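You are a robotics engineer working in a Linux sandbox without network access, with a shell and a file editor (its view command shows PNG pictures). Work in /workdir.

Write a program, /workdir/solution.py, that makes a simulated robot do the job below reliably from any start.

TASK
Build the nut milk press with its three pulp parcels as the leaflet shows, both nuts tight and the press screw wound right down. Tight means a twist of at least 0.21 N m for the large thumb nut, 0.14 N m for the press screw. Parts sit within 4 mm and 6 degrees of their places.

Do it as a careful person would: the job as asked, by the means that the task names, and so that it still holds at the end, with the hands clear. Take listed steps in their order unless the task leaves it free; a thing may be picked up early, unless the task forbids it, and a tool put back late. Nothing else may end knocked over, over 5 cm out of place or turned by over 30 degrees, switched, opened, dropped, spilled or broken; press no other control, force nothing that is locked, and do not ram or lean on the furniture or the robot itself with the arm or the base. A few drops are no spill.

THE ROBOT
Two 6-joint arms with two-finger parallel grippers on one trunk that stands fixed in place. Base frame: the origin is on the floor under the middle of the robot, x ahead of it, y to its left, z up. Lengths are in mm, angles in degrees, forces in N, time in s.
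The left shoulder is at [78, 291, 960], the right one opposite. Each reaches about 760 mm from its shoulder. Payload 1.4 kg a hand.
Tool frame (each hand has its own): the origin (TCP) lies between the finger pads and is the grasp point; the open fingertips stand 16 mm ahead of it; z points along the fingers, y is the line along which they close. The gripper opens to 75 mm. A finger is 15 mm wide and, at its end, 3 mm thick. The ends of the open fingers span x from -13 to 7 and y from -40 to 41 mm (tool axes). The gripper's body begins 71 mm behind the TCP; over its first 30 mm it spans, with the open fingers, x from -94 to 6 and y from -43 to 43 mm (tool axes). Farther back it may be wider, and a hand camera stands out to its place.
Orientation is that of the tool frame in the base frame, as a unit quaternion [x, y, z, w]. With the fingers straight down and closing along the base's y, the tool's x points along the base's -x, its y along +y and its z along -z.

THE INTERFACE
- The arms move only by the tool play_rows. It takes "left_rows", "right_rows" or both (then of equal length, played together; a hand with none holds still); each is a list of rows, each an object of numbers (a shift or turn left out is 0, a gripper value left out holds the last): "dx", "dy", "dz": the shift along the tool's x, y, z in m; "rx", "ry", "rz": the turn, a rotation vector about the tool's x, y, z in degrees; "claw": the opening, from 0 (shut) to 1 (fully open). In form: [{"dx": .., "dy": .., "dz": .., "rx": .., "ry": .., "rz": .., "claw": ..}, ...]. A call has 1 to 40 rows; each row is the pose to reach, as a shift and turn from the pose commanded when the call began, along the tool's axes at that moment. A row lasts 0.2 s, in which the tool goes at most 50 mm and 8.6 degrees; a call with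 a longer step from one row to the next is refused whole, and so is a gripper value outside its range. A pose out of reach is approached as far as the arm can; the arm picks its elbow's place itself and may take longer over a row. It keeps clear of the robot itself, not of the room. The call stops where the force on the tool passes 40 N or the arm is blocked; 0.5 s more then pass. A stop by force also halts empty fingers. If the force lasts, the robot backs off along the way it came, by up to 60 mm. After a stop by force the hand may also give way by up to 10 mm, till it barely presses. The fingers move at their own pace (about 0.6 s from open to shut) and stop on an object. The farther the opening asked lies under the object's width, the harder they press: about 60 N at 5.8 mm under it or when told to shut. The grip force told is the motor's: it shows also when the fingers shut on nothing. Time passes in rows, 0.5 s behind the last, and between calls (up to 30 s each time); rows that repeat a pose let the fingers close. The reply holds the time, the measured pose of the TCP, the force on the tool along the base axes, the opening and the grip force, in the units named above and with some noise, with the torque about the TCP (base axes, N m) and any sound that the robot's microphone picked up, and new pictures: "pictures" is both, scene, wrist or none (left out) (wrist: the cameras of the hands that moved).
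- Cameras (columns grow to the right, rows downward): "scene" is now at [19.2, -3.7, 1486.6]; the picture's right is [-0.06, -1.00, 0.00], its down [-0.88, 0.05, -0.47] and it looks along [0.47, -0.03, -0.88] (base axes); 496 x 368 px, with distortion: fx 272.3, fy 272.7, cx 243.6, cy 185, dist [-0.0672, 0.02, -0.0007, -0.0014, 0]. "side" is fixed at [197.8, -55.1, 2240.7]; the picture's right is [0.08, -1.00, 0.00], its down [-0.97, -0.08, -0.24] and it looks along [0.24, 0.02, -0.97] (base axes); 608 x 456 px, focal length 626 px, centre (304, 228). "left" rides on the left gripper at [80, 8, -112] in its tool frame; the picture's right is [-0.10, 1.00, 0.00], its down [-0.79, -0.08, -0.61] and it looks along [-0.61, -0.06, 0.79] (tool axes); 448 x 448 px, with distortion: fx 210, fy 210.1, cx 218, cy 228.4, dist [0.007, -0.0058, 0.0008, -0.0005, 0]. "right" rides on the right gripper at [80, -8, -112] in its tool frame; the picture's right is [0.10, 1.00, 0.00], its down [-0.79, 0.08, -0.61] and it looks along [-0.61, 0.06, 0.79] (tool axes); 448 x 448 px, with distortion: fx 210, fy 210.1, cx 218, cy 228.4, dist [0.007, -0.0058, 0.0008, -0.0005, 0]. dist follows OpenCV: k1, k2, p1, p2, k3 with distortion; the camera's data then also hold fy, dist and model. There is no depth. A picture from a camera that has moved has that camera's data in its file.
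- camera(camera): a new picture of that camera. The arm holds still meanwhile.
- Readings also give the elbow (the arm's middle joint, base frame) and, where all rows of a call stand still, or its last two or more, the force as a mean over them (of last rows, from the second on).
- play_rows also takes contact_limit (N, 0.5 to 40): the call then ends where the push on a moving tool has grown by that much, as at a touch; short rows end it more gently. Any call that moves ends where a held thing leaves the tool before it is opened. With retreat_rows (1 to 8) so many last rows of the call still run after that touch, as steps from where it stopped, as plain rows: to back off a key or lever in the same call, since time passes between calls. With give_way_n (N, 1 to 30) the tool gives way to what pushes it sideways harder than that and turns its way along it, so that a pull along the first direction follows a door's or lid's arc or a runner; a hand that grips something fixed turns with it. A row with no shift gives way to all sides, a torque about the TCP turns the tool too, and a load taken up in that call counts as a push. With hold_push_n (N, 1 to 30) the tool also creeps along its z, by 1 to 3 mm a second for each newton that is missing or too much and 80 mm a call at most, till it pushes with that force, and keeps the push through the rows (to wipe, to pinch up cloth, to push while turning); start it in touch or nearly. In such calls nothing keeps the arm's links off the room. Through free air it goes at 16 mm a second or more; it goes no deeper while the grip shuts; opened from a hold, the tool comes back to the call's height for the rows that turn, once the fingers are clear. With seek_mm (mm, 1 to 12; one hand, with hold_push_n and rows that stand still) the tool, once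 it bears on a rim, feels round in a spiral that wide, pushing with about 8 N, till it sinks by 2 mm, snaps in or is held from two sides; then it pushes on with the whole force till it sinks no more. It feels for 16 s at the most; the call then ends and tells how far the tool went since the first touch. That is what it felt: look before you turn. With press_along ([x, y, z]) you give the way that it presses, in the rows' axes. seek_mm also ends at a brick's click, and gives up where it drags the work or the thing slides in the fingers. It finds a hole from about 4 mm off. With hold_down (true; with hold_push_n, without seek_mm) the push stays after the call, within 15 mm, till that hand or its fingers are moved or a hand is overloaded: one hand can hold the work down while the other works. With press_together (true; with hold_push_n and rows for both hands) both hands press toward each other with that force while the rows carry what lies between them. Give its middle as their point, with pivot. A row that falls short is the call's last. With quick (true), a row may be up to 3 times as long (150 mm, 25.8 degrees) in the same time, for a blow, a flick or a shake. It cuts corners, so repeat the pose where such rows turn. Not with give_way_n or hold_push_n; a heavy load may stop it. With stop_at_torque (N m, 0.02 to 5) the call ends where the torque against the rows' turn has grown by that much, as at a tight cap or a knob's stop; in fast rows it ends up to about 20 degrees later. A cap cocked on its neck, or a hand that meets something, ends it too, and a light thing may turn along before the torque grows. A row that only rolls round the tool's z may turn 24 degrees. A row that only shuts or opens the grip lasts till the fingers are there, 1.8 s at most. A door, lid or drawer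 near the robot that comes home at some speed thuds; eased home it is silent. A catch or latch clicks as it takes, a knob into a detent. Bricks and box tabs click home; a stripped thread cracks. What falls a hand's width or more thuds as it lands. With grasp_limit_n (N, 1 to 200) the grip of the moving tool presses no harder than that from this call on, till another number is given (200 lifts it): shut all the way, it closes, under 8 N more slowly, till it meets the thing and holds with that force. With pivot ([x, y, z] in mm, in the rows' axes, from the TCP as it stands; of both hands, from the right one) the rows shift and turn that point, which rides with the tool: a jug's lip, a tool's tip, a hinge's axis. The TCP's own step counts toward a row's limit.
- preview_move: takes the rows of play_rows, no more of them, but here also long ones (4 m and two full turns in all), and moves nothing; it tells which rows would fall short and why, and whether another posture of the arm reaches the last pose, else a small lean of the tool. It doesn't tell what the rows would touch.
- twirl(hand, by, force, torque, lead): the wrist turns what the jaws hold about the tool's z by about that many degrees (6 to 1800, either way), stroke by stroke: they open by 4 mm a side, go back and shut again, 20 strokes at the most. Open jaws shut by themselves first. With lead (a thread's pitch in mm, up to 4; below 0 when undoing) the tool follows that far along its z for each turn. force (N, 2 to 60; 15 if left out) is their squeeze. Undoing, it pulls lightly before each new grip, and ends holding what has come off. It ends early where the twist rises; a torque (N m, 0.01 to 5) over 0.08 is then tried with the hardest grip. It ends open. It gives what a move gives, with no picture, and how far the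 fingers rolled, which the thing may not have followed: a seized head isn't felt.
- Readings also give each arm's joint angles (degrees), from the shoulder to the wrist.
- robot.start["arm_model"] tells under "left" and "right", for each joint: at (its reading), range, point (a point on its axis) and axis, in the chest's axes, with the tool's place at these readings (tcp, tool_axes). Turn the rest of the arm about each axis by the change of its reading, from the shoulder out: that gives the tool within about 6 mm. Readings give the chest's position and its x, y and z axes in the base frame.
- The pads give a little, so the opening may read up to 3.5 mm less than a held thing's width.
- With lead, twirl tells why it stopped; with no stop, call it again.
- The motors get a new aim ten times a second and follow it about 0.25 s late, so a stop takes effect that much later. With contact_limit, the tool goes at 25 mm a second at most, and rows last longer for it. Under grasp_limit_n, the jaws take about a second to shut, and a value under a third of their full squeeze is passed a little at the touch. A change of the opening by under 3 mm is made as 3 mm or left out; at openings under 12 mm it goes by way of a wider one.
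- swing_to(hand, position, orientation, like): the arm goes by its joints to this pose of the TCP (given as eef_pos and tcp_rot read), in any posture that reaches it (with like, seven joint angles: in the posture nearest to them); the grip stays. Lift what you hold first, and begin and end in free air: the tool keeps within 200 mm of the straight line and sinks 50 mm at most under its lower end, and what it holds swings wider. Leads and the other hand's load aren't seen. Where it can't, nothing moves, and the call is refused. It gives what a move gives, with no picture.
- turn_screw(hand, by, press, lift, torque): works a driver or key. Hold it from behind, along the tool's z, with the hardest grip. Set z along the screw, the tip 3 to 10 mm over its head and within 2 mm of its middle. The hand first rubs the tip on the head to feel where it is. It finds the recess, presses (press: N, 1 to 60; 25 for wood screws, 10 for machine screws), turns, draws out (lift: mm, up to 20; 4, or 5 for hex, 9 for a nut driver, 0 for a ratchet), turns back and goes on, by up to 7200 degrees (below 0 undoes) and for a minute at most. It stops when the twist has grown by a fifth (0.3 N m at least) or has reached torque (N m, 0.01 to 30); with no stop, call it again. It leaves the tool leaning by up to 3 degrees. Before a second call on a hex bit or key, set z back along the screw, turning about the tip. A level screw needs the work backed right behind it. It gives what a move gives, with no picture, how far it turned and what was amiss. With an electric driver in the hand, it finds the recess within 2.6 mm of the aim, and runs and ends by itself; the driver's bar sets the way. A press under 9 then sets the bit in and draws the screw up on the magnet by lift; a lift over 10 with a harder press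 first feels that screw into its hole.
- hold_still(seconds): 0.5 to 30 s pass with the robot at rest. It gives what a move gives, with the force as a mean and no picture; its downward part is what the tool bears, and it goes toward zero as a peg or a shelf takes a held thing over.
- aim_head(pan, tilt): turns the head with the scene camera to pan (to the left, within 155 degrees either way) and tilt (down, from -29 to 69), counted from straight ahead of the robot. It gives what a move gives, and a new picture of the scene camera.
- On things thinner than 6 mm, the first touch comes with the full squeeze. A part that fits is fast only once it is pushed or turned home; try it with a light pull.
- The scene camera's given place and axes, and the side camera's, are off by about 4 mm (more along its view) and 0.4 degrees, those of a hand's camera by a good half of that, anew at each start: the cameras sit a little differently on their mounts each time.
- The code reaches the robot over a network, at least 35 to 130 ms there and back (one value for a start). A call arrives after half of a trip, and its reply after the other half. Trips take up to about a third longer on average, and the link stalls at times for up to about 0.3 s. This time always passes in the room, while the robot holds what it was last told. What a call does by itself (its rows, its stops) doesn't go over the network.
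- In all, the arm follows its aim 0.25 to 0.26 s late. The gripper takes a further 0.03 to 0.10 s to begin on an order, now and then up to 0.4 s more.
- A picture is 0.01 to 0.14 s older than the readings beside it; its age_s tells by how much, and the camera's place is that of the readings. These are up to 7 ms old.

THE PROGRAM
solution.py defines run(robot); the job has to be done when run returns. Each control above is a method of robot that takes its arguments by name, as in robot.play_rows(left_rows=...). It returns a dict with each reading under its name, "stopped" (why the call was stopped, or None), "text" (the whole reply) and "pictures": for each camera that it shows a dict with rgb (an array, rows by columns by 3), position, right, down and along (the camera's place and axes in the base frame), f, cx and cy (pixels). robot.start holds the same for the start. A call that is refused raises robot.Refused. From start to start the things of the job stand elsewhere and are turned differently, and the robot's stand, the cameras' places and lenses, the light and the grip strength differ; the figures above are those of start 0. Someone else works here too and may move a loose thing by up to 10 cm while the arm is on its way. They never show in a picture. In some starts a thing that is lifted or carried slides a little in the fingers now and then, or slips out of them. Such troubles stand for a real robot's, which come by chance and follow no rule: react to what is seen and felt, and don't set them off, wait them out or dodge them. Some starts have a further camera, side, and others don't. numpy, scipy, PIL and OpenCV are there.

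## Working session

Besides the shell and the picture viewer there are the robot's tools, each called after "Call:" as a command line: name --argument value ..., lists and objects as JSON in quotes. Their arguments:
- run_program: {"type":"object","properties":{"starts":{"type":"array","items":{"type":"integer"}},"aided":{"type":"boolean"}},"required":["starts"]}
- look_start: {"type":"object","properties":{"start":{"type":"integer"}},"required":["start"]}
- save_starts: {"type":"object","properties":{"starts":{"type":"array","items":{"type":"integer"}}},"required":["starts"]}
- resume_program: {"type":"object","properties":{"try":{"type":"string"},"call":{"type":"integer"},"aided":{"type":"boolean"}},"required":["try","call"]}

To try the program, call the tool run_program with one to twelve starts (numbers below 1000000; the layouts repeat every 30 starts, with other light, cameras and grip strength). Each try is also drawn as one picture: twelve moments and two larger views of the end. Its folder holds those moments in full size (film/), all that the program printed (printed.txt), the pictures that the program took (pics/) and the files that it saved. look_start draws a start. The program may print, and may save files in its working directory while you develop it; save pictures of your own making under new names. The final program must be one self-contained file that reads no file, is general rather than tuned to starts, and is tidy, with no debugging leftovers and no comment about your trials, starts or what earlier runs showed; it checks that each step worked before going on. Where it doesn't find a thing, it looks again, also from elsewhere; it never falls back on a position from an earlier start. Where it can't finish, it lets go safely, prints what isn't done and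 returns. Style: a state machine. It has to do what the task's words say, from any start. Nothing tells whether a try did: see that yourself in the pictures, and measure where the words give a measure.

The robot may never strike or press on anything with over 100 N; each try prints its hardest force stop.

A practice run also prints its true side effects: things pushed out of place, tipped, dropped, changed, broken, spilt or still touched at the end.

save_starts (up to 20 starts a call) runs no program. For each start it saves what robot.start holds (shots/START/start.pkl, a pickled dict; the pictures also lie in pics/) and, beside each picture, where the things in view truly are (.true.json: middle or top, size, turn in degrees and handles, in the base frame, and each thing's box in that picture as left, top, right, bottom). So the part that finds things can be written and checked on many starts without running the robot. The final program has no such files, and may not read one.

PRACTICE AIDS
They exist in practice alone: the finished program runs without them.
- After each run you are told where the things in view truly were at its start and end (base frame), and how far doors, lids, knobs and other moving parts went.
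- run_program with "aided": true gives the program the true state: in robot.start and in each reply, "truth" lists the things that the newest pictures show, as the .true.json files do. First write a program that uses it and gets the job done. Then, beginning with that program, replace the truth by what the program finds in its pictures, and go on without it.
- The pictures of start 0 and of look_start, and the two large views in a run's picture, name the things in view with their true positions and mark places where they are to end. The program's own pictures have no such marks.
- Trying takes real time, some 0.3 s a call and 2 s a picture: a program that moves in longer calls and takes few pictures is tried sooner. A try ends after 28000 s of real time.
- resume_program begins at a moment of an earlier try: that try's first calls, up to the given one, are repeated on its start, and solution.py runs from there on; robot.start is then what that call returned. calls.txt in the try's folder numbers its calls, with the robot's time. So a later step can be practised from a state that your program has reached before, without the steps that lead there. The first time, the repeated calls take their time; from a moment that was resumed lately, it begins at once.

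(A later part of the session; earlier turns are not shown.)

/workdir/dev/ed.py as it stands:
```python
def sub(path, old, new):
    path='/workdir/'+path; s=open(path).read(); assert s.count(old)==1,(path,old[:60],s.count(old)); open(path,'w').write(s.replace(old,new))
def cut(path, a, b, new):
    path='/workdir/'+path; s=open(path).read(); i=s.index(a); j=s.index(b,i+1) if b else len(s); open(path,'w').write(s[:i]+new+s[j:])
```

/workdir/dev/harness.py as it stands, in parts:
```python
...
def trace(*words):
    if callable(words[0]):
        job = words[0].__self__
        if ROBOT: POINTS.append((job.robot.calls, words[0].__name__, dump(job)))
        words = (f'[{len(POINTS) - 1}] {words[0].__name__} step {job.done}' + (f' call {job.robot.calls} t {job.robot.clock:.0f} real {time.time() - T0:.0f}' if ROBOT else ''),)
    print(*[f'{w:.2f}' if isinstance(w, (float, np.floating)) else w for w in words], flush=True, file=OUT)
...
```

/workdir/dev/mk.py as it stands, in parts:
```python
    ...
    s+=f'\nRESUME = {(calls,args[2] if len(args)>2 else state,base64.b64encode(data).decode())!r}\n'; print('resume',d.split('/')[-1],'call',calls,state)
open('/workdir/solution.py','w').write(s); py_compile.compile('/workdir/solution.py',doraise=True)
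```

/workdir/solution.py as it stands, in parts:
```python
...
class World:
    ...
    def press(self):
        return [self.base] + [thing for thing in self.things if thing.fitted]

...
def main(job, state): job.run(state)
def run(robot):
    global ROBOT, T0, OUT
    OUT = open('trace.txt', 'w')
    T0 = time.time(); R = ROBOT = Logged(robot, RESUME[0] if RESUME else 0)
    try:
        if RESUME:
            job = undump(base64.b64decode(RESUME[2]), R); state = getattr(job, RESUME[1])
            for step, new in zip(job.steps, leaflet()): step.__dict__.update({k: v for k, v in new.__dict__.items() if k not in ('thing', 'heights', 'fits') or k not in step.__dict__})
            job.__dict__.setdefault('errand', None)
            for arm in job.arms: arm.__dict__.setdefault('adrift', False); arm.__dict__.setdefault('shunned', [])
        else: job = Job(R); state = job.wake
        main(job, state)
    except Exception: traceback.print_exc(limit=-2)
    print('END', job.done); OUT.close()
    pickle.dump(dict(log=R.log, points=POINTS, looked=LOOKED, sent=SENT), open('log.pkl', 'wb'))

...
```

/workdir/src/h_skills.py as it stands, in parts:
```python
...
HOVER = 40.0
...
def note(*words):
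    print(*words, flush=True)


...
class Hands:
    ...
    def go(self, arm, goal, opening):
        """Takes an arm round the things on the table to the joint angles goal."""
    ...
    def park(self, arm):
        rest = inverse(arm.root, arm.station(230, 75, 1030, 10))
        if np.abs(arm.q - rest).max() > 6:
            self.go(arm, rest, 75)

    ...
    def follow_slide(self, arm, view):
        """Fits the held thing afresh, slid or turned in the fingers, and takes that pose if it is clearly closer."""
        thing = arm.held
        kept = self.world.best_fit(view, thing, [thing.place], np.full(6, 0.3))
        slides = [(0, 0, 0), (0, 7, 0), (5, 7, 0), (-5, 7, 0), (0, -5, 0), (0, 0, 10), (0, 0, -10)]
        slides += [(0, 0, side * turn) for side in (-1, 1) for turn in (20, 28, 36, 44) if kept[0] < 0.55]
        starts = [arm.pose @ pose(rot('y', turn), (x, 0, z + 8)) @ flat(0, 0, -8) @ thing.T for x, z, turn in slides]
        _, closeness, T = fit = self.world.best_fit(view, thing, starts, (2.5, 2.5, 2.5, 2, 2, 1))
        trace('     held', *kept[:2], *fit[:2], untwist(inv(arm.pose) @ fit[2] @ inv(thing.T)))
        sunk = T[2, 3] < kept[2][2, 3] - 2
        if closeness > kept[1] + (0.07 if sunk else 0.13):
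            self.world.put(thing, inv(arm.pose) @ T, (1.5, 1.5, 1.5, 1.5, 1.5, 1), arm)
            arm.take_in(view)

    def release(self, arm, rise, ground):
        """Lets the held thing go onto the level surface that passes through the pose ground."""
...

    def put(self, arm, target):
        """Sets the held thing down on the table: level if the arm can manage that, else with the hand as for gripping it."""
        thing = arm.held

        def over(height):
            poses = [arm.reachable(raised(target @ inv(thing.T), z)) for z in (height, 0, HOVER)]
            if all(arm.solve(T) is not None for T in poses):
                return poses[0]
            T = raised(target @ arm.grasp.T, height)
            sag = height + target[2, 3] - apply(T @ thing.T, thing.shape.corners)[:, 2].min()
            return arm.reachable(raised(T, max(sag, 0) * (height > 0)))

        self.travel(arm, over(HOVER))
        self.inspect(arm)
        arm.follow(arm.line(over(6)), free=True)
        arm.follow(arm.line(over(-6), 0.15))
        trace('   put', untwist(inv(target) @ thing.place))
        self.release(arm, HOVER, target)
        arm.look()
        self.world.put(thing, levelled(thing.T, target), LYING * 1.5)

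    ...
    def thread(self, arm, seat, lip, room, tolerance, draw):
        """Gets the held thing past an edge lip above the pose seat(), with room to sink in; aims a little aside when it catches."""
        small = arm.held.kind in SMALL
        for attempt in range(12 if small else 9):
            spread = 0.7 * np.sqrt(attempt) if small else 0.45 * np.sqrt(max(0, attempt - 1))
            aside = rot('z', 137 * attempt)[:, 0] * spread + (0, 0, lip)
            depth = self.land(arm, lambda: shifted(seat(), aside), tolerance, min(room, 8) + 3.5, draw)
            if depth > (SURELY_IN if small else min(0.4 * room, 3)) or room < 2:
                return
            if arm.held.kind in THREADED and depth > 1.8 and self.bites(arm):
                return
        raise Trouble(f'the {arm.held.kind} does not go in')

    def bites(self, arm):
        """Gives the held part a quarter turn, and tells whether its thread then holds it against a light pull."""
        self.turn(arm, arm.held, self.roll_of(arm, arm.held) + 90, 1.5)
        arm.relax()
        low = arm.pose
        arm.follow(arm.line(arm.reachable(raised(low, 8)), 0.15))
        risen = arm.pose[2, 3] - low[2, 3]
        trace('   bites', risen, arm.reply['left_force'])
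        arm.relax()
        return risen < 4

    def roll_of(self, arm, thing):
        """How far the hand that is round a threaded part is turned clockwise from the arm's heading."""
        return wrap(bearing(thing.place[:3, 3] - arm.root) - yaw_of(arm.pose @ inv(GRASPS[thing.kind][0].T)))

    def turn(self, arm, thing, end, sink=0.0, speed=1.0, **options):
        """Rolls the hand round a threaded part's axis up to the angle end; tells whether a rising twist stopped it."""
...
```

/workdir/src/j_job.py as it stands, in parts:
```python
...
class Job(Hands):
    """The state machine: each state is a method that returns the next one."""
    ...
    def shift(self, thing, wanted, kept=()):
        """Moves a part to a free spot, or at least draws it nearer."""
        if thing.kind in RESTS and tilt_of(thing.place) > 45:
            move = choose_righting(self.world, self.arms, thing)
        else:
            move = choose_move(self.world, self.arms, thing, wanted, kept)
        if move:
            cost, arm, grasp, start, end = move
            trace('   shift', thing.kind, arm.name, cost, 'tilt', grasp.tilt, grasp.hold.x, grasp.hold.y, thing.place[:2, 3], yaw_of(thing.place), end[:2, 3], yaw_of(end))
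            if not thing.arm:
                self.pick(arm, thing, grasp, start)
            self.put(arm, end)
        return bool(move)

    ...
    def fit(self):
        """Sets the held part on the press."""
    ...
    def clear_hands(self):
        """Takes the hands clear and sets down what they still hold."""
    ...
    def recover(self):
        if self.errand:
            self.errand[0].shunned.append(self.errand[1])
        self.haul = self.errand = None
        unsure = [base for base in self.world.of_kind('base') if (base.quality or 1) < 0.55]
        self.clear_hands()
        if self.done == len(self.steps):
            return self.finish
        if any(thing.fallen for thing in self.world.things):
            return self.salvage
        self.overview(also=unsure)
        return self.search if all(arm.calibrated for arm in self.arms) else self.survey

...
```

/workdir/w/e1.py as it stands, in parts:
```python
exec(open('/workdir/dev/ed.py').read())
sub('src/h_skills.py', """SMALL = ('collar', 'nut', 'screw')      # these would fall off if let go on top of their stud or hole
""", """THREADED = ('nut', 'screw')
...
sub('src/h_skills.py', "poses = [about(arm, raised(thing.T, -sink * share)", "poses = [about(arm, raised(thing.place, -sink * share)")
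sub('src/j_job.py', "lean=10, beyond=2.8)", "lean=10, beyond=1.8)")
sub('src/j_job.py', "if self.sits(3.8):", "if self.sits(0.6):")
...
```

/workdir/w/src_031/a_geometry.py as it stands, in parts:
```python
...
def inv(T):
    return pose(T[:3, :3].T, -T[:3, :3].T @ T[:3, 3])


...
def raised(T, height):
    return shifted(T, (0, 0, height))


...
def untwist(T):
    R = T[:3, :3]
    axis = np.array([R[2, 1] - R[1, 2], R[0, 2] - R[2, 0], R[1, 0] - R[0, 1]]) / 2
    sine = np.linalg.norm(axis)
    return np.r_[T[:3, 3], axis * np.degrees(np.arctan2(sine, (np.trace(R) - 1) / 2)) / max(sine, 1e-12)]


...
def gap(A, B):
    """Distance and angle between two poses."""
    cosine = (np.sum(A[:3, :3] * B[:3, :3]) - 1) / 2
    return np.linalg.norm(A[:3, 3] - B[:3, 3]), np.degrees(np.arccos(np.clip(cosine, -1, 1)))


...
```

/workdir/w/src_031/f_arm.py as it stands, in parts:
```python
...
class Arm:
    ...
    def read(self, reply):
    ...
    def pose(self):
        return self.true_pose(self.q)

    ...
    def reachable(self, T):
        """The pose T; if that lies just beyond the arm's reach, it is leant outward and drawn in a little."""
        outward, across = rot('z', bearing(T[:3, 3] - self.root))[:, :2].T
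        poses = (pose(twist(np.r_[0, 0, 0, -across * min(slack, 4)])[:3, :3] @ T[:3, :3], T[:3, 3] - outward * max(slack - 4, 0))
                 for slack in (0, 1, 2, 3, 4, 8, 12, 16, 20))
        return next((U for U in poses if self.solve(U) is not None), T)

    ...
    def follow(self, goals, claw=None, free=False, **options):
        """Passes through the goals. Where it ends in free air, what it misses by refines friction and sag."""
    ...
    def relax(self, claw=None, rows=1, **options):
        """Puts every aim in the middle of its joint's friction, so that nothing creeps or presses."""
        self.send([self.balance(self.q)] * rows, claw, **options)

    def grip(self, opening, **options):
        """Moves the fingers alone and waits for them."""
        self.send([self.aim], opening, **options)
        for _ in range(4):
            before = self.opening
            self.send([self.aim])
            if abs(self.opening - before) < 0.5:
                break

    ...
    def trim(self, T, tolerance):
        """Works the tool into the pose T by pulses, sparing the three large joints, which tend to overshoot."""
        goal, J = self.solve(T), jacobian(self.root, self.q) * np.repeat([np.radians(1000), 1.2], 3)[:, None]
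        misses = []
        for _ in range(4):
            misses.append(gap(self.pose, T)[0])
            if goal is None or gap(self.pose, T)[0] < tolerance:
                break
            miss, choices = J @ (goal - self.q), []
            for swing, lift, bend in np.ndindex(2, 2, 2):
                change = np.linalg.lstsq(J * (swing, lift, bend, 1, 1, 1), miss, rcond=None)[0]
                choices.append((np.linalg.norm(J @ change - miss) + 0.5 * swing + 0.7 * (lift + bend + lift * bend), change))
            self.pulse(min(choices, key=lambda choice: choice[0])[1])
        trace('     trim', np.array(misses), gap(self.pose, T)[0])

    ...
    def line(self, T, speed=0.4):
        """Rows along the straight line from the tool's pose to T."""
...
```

```bash
cd /workdir; for s in 159 138 140 143 148; do echo == $s; grep -A3 "TEST" runs/033_start$s/trace.txt | grep "TEST\|bites" | cut -c1-100 | paste - - ; done
```

```text
== 159
   TEST nut 4.50 -0.72 425	   bites 7.75 [-0.1, 0.2, -3.8]
   TEST nut 3.00 -1.08 441	   bites 5.87 [-6.4, -4.1, -3.8]
   TEST nut 0 3.60 457	   bites 0.44 [-7.6, -6.5, -7.3]
   TEST nut 4.50 0.71 722	   bites 5.60 [-9.3, -0.5, -4.3]
   TEST nut 3.00 5.46 739	   bites 0.35 [-10.1, -1.6, -7.1]
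   TEST screw 4.50 -0.24 922	   bites 6.49 [-0.2, 0.1, -5.3]
   TEST screw 3.00 -0.46 937	   bites 6.18 [1.1, 0.5, -4.0]
   TEST screw 0 3.74 953	   bites 0.44 [-8.2, -3.8, -7.8]
== 138
   TEST nut 4.50 -0.01 383	   bites 7.41 [2.6, 2.9, -1.4]
   TEST nut 3.00 -0.27 397	   bites 2.97 [0.4, 0.9, -3.9]
   TEST nut 4.50 0.38 641	   bites 7.74 [-9.4, -3.5, -4.4]
   TEST nut 4.50 -0.25 695	   bites 1.36 [-1.6, -1.6, -8.8]
   TEST screw 4.50 0.43 883	   bites 7.48 [3.2, 0.7, -3.3]
   TEST screw 3.00 0.76 905	   bites 7.38 [1.6, 0.3, -2.9]
   TEST screw 0 5.28 923	   bites -0.04 [-7.8, -5.5, -7.9]
== 140
   TEST nut 4.50 -0.16 535	   bites 4.99 [-7.6, -4.4, -4.0]
   TEST nut 3.00 0.05 552	   bites 0.28 [-8.5, -4.5, -6.5]
   TEST nut 4.50 0.38 767	   bites 7.72 [-7.3, 1.4, -3.9]
   TEST nut 3.00 0.27 783	   bites 6.59 [-8.5, 1.9, -3.6]
   TEST nut 0 4.31 797	   bites 0.30 [-7.6, 0.9, -6.5]
   TEST screw 4.50 0.68 972	   bites 7.57 [-1.0, 1.1, -4.1]
   TEST screw 3.00 0.22 988	   bites 9.01 [1.4, -0.3, -4.4]
   TEST screw 0 4.69 1003	   bites 0.50 [-9.5, -1.1, -8.7]
== 143
   TEST nut 4.50 1.20 457	   bites 7.28 [-9.3, -3.8, -4.7]
   TEST nut 3.00 1.68 474	   bites 7.30 [-10.0, -3.9, -5.0]
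   TEST nut 0 2.51 487	   bites -0.50 [-10.6, -5.9, -8.3]
   TEST nut 4.50 0.95 709	   bites 6.49 [-9.7, 0.8, -5.0]
   TEST nut 3.00 1.45 725	   bites -0.14 [-10.8, 0.9, -8.7]
   TEST screw 4.50 2.40 914	   bites 8.27 [-10.3, -1.1, -6.2]
   TEST screw 3.00 2.32 931	   bites 8.55 [-8.7, -1.2, -4.4]
   TEST screw 0 7.04 944	   bites 0.02 [-11.3, -2.0, -9.6]
== 148
   TEST nut 4.50 0.39 396	   bites 7.44 [-9.5, -2.8, -4.5]
   TEST nut 3.00 0.10 410	   bites 6.85 [-9.6, -2.6, -4.8]
   TEST nut 0 4.54 427	   bites 0.00 [-10.1, -3.0, -8.2]
   TEST nut 4.50 0.67 645	   bites 7.21 [-9.6, 2.8, -4.8]
   TEST nut 3.00 0.54 660	   bites 6.21 [-10.5, 2.4, -5.7]
   TEST nut 0 5.10 676	   bites 0.16 [-10.8, 2.0, -7.8]
   TEST screw 4.50 0.81 873	   bites 8.82 [-9.4, -1.1, -5.4]
   TEST screw 3.00 4.24 887	   bites 0.18 [-11.0, -1.2, -9.4]
```

```bash
cd /workdir; cat > w/e2.py <<'EOF'
exec(open('/workdir/dev/ed.py').read())
cut('src/h_skills.py', "        self.turn(arm, arm.held, self.roll_of(arm, arm.held) + 90, 1.5)", "    def roll_of", """        start = self.roll_of(arm, arm.held)
        self.turn(arm, arm.held, start + 90, 1.5)
        arm.relax()
        low = arm.pose
        arm.follow(arm.line(arm.reachable(raised(low, 8)), 0.15))
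        trace('   bites', arm.pose[2, 3] - low[2, 3], arm.reply['left_force'])
        if arm.pose[2, 3] - low[2, 3] > 2.8:
            self.turn(arm, arm.held, start)
            return False
        arm.relax()
        return True

""")
sub('src/h_skills.py', "depth > 1.8 and", "depth > 1.2 and")
sub('src/f_arm.py', """        misses = []
        for _ in range(4):
            misses.append(gap(self.pose, T)[0])
""", """        for _ in range(4):
""")
sub('src/f_arm.py', "trace('     trim', np.array(misses), gap", "trace('     trim', gap")
sub('src/h_skills.py', "_, closeness, T = fit = self.world.best_fit", "_, closeness, T = self.world.best_fit")
sub('src/h_skills.py', "trace('     held', *kept[:2], *fit[:2], untwist(inv(arm.pose) @ fit[2] @ inv(thing.T)))", "trace('     held', *kept[:2], _, closeness, untwist(inv(arm.pose) @ T @ inv(thing.T)))")
sub('src/j_job.py', """            cost, arm, grasp, start, end = move
            trace('   shift', thing.kind, arm.name, cost,""", """            _, arm, grasp, start, end = move
            trace('   shift', thing.kind, arm.name, _,""")
EOF
python w/e2.py; sed -n '/def bites/,/def roll_of/p' src/h_skills.py; grep -n "trace(" src/[a-g]*.py src/i*.py | cut -c1-170; head -20 src/a_geometry.py; cat dev/lint.py
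```

```text
    def bites(self, arm):
        """Gives the held part a quarter turn, and tells whether its thread then holds it against a light pull."""
        start = self.roll_of(arm, arm.held)
        self.turn(arm, arm.held, start + 90, 1.5)
        arm.relax()
        low = arm.pose
        arm.follow(arm.line(arm.reachable(raised(low, 8)), 0.15))
        trace('   bites', arm.pose[2, 3] - low[2, 3], arm.reply['left_force'])
        if arm.pose[2, 3] - low[2, 3] > 2.8:
            self.turn(arm, arm.held, start)
            return False
        arm.relax()
        return True

    def roll_of(self, arm, thing):
src/a_geometry.py:58:    return np.r_[T[:3, 3], axis * np.degrees(np.arctan2(sine, (np.trace(R) - 1) / 2)) / max(sine, 1e-12)]
src/a_geometry.py:92:                  [R[2, 1] - R[1, 2], R[0, 2] - R[2, 0], R[1, 0] - R[0, 1], np.trace(R)]])
src/f_arm.py:219:        trace('     trim', gap(self.pose, T)[0])
from contextlib import suppress
from copy import copy
from functools import cached_property
from itertools import product, takewhile

import cv2
import numpy as np

TABLE, TABLE_LENGTH = 740.0, 1205.0


# ------------------------------------------------------------------ geometry (mm, degrees)

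def pose(rotation, position):
    T = np.eye(4)
    T[:3, :3], T[:3, 3] = rotation, position
    return T


def rot(axis, angle):
"""Undefined globals, unknown self.attributes, unused definitions."""
import ast,sys,glob,builtins,re,symtable
src=open(sys.argv[1]).read() if len(sys.argv)>1 else ''.join(open(f).read() for f in sorted(glob.glob('/workdir/src/*.py')))
tree=ast.parse(src); top=symtable.symtable(src,'x','exec')
defined={s.get_name() for s in top.get_symbols() if s.is_assigned() or s.is_imported() or s.is_namespace()}
BODY={n.lineno:ast.unparse(n) for n in ast.walk(tree) if isinstance(n,ast.FunctionDef)}
def walk(t):
    for s in t.get_symbols():
        if s.is_global() and s.is_referenced() and s.get_name() not in defined and not hasattr(builtins,s.get_name()): print('undefined',s.get_name(),'in',t.get_name())
        if t.get_type()=='function' or str(t.get_type()).endswith('function'):
            if s.is_local() and not s.is_referenced() and s.get_name() not in ('_','self','.0') and len(re.findall(r'\b'+s.get_name()+r'\b',BODY.get(t.get_lineno(),'')))<2 and not any(s.get_name() in [x.get_name() for x in c.get_symbols()] for c in t.get_children()): print('unused local',s.get_name(),'in',t.get_name())
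    for c in t.get_children(): walk(c)
walk(top)
attrs={n.attr for n in ast.walk(tree) if isinstance(n,ast.Attribute) and isinstance(n.ctx,ast.Store)}|{n.name for n in ast.walk(tree) if isinstance(n,(ast.FunctionDef,ast.ClassDef))}|{t.id for c in ast.walk(tree) if isinstance(c,ast.ClassDef) for a in c.body if isinstance(a,ast.Assign) for t in ast.walk(a) if isinstance(t,ast.Name)}
for n in ast.walk(tree):
    if isinstance(n,ast.Attribute):
        owner=ast.unparse(n.value)
        if owner.split('.')[-1] in ('self','arm','world','thing','step','grasp','left','right','site','view','base','hold','obstacles','shape') and n.attr not in attrs: print('unknown',owner,n.attr,n.lineno)
names=[n.id for n in ast.walk(tree) if isinstance(n,ast.Name) and isinstance(n.ctx,ast.Load)]+[n.attr for n in ast.walk(tree) if isinstance(n,ast.Attribute) and isinstance(n.ctx,ast.Load)]
print('unused:',sorted(d for d in defined|attrs if d not in names and not d.startswith('__')))
```

```bash
cd /workdir; cat > w/e3.py <<'EOF'
exec(open('/workdir/dev/ed.py').read())
sub('src/h_skills.py', """    def put(self, arm, target):
""", """    def lay_down(self, arm):
        \"\"\"Lowers the held thing right where it is till it rests on something, and lets it go.\"\"\"
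        height = np.inf
        while arm.pose[2, 3] < height - 3:
            height = arm.pose[2, 3]
            arm.follow(arm.line(arm.reachable(raised(arm.pose, -10)), 0.2))
        self.release(arm, HOVER, arm.held.place)

    def put(self, arm, target):
""")
sub('src/j_job.py', """            self.clear_hands()
            for arm in self.arms:
                self.park(arm)
        note('Not done:'""", """            self.clear_hands()
        for arm in self.arms:
            with suppress(Trouble, self.robot.Refused):
                if arm.held:
                    self.lay_down(arm)
                self.park(arm)
        note('Not done:'""")
EOF
python w/e3.py
cat > dev/final.py <<'EOF'
"""Builds the clean solution.py."""
import glob, re, py_compile, sys
head = '''"""Builds the nut milk press.

The parts are found by fitting their edge models to the pictures of the head's and the hands' cameras; the same pictures
calibrate the arms. The base is drawn by its posts to where the left arm can work over it. The left arm then sets the parts
in, in the leaflet's order, and winds the nuts and the screw down till the wrist feels the twist; the right arm brings over
what lies too far to the right. Each step is checked in a picture and repeated if need be. Class Job is the state machine.
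"""
'''
body = ''.join(open(f).read() for f in sorted(glob.glob('/workdir/src/*.py')))
body = re.sub(r'(?m)^ *trace\(.*\n', '', body)
tail = '''

def run(robot):
    job = Job(robot)
    job.run(job.wake)
'''
out = sys.argv[1] if len(sys.argv) > 1 else '/workdir/solution.py'
open(out, 'w').write(head + body + tail); py_compile.compile(out, doraise=True)
EOF
python dev/final.py w/clean.py; python dev/lint.py w/clean.py; wc w/clean.py; python dev/mk.py; rm -rf w/src_034; cp -r src w/src_034
```

```text
unknown step tolist 1083
unused: []
  2688  17532 138758 w/clean.py
```

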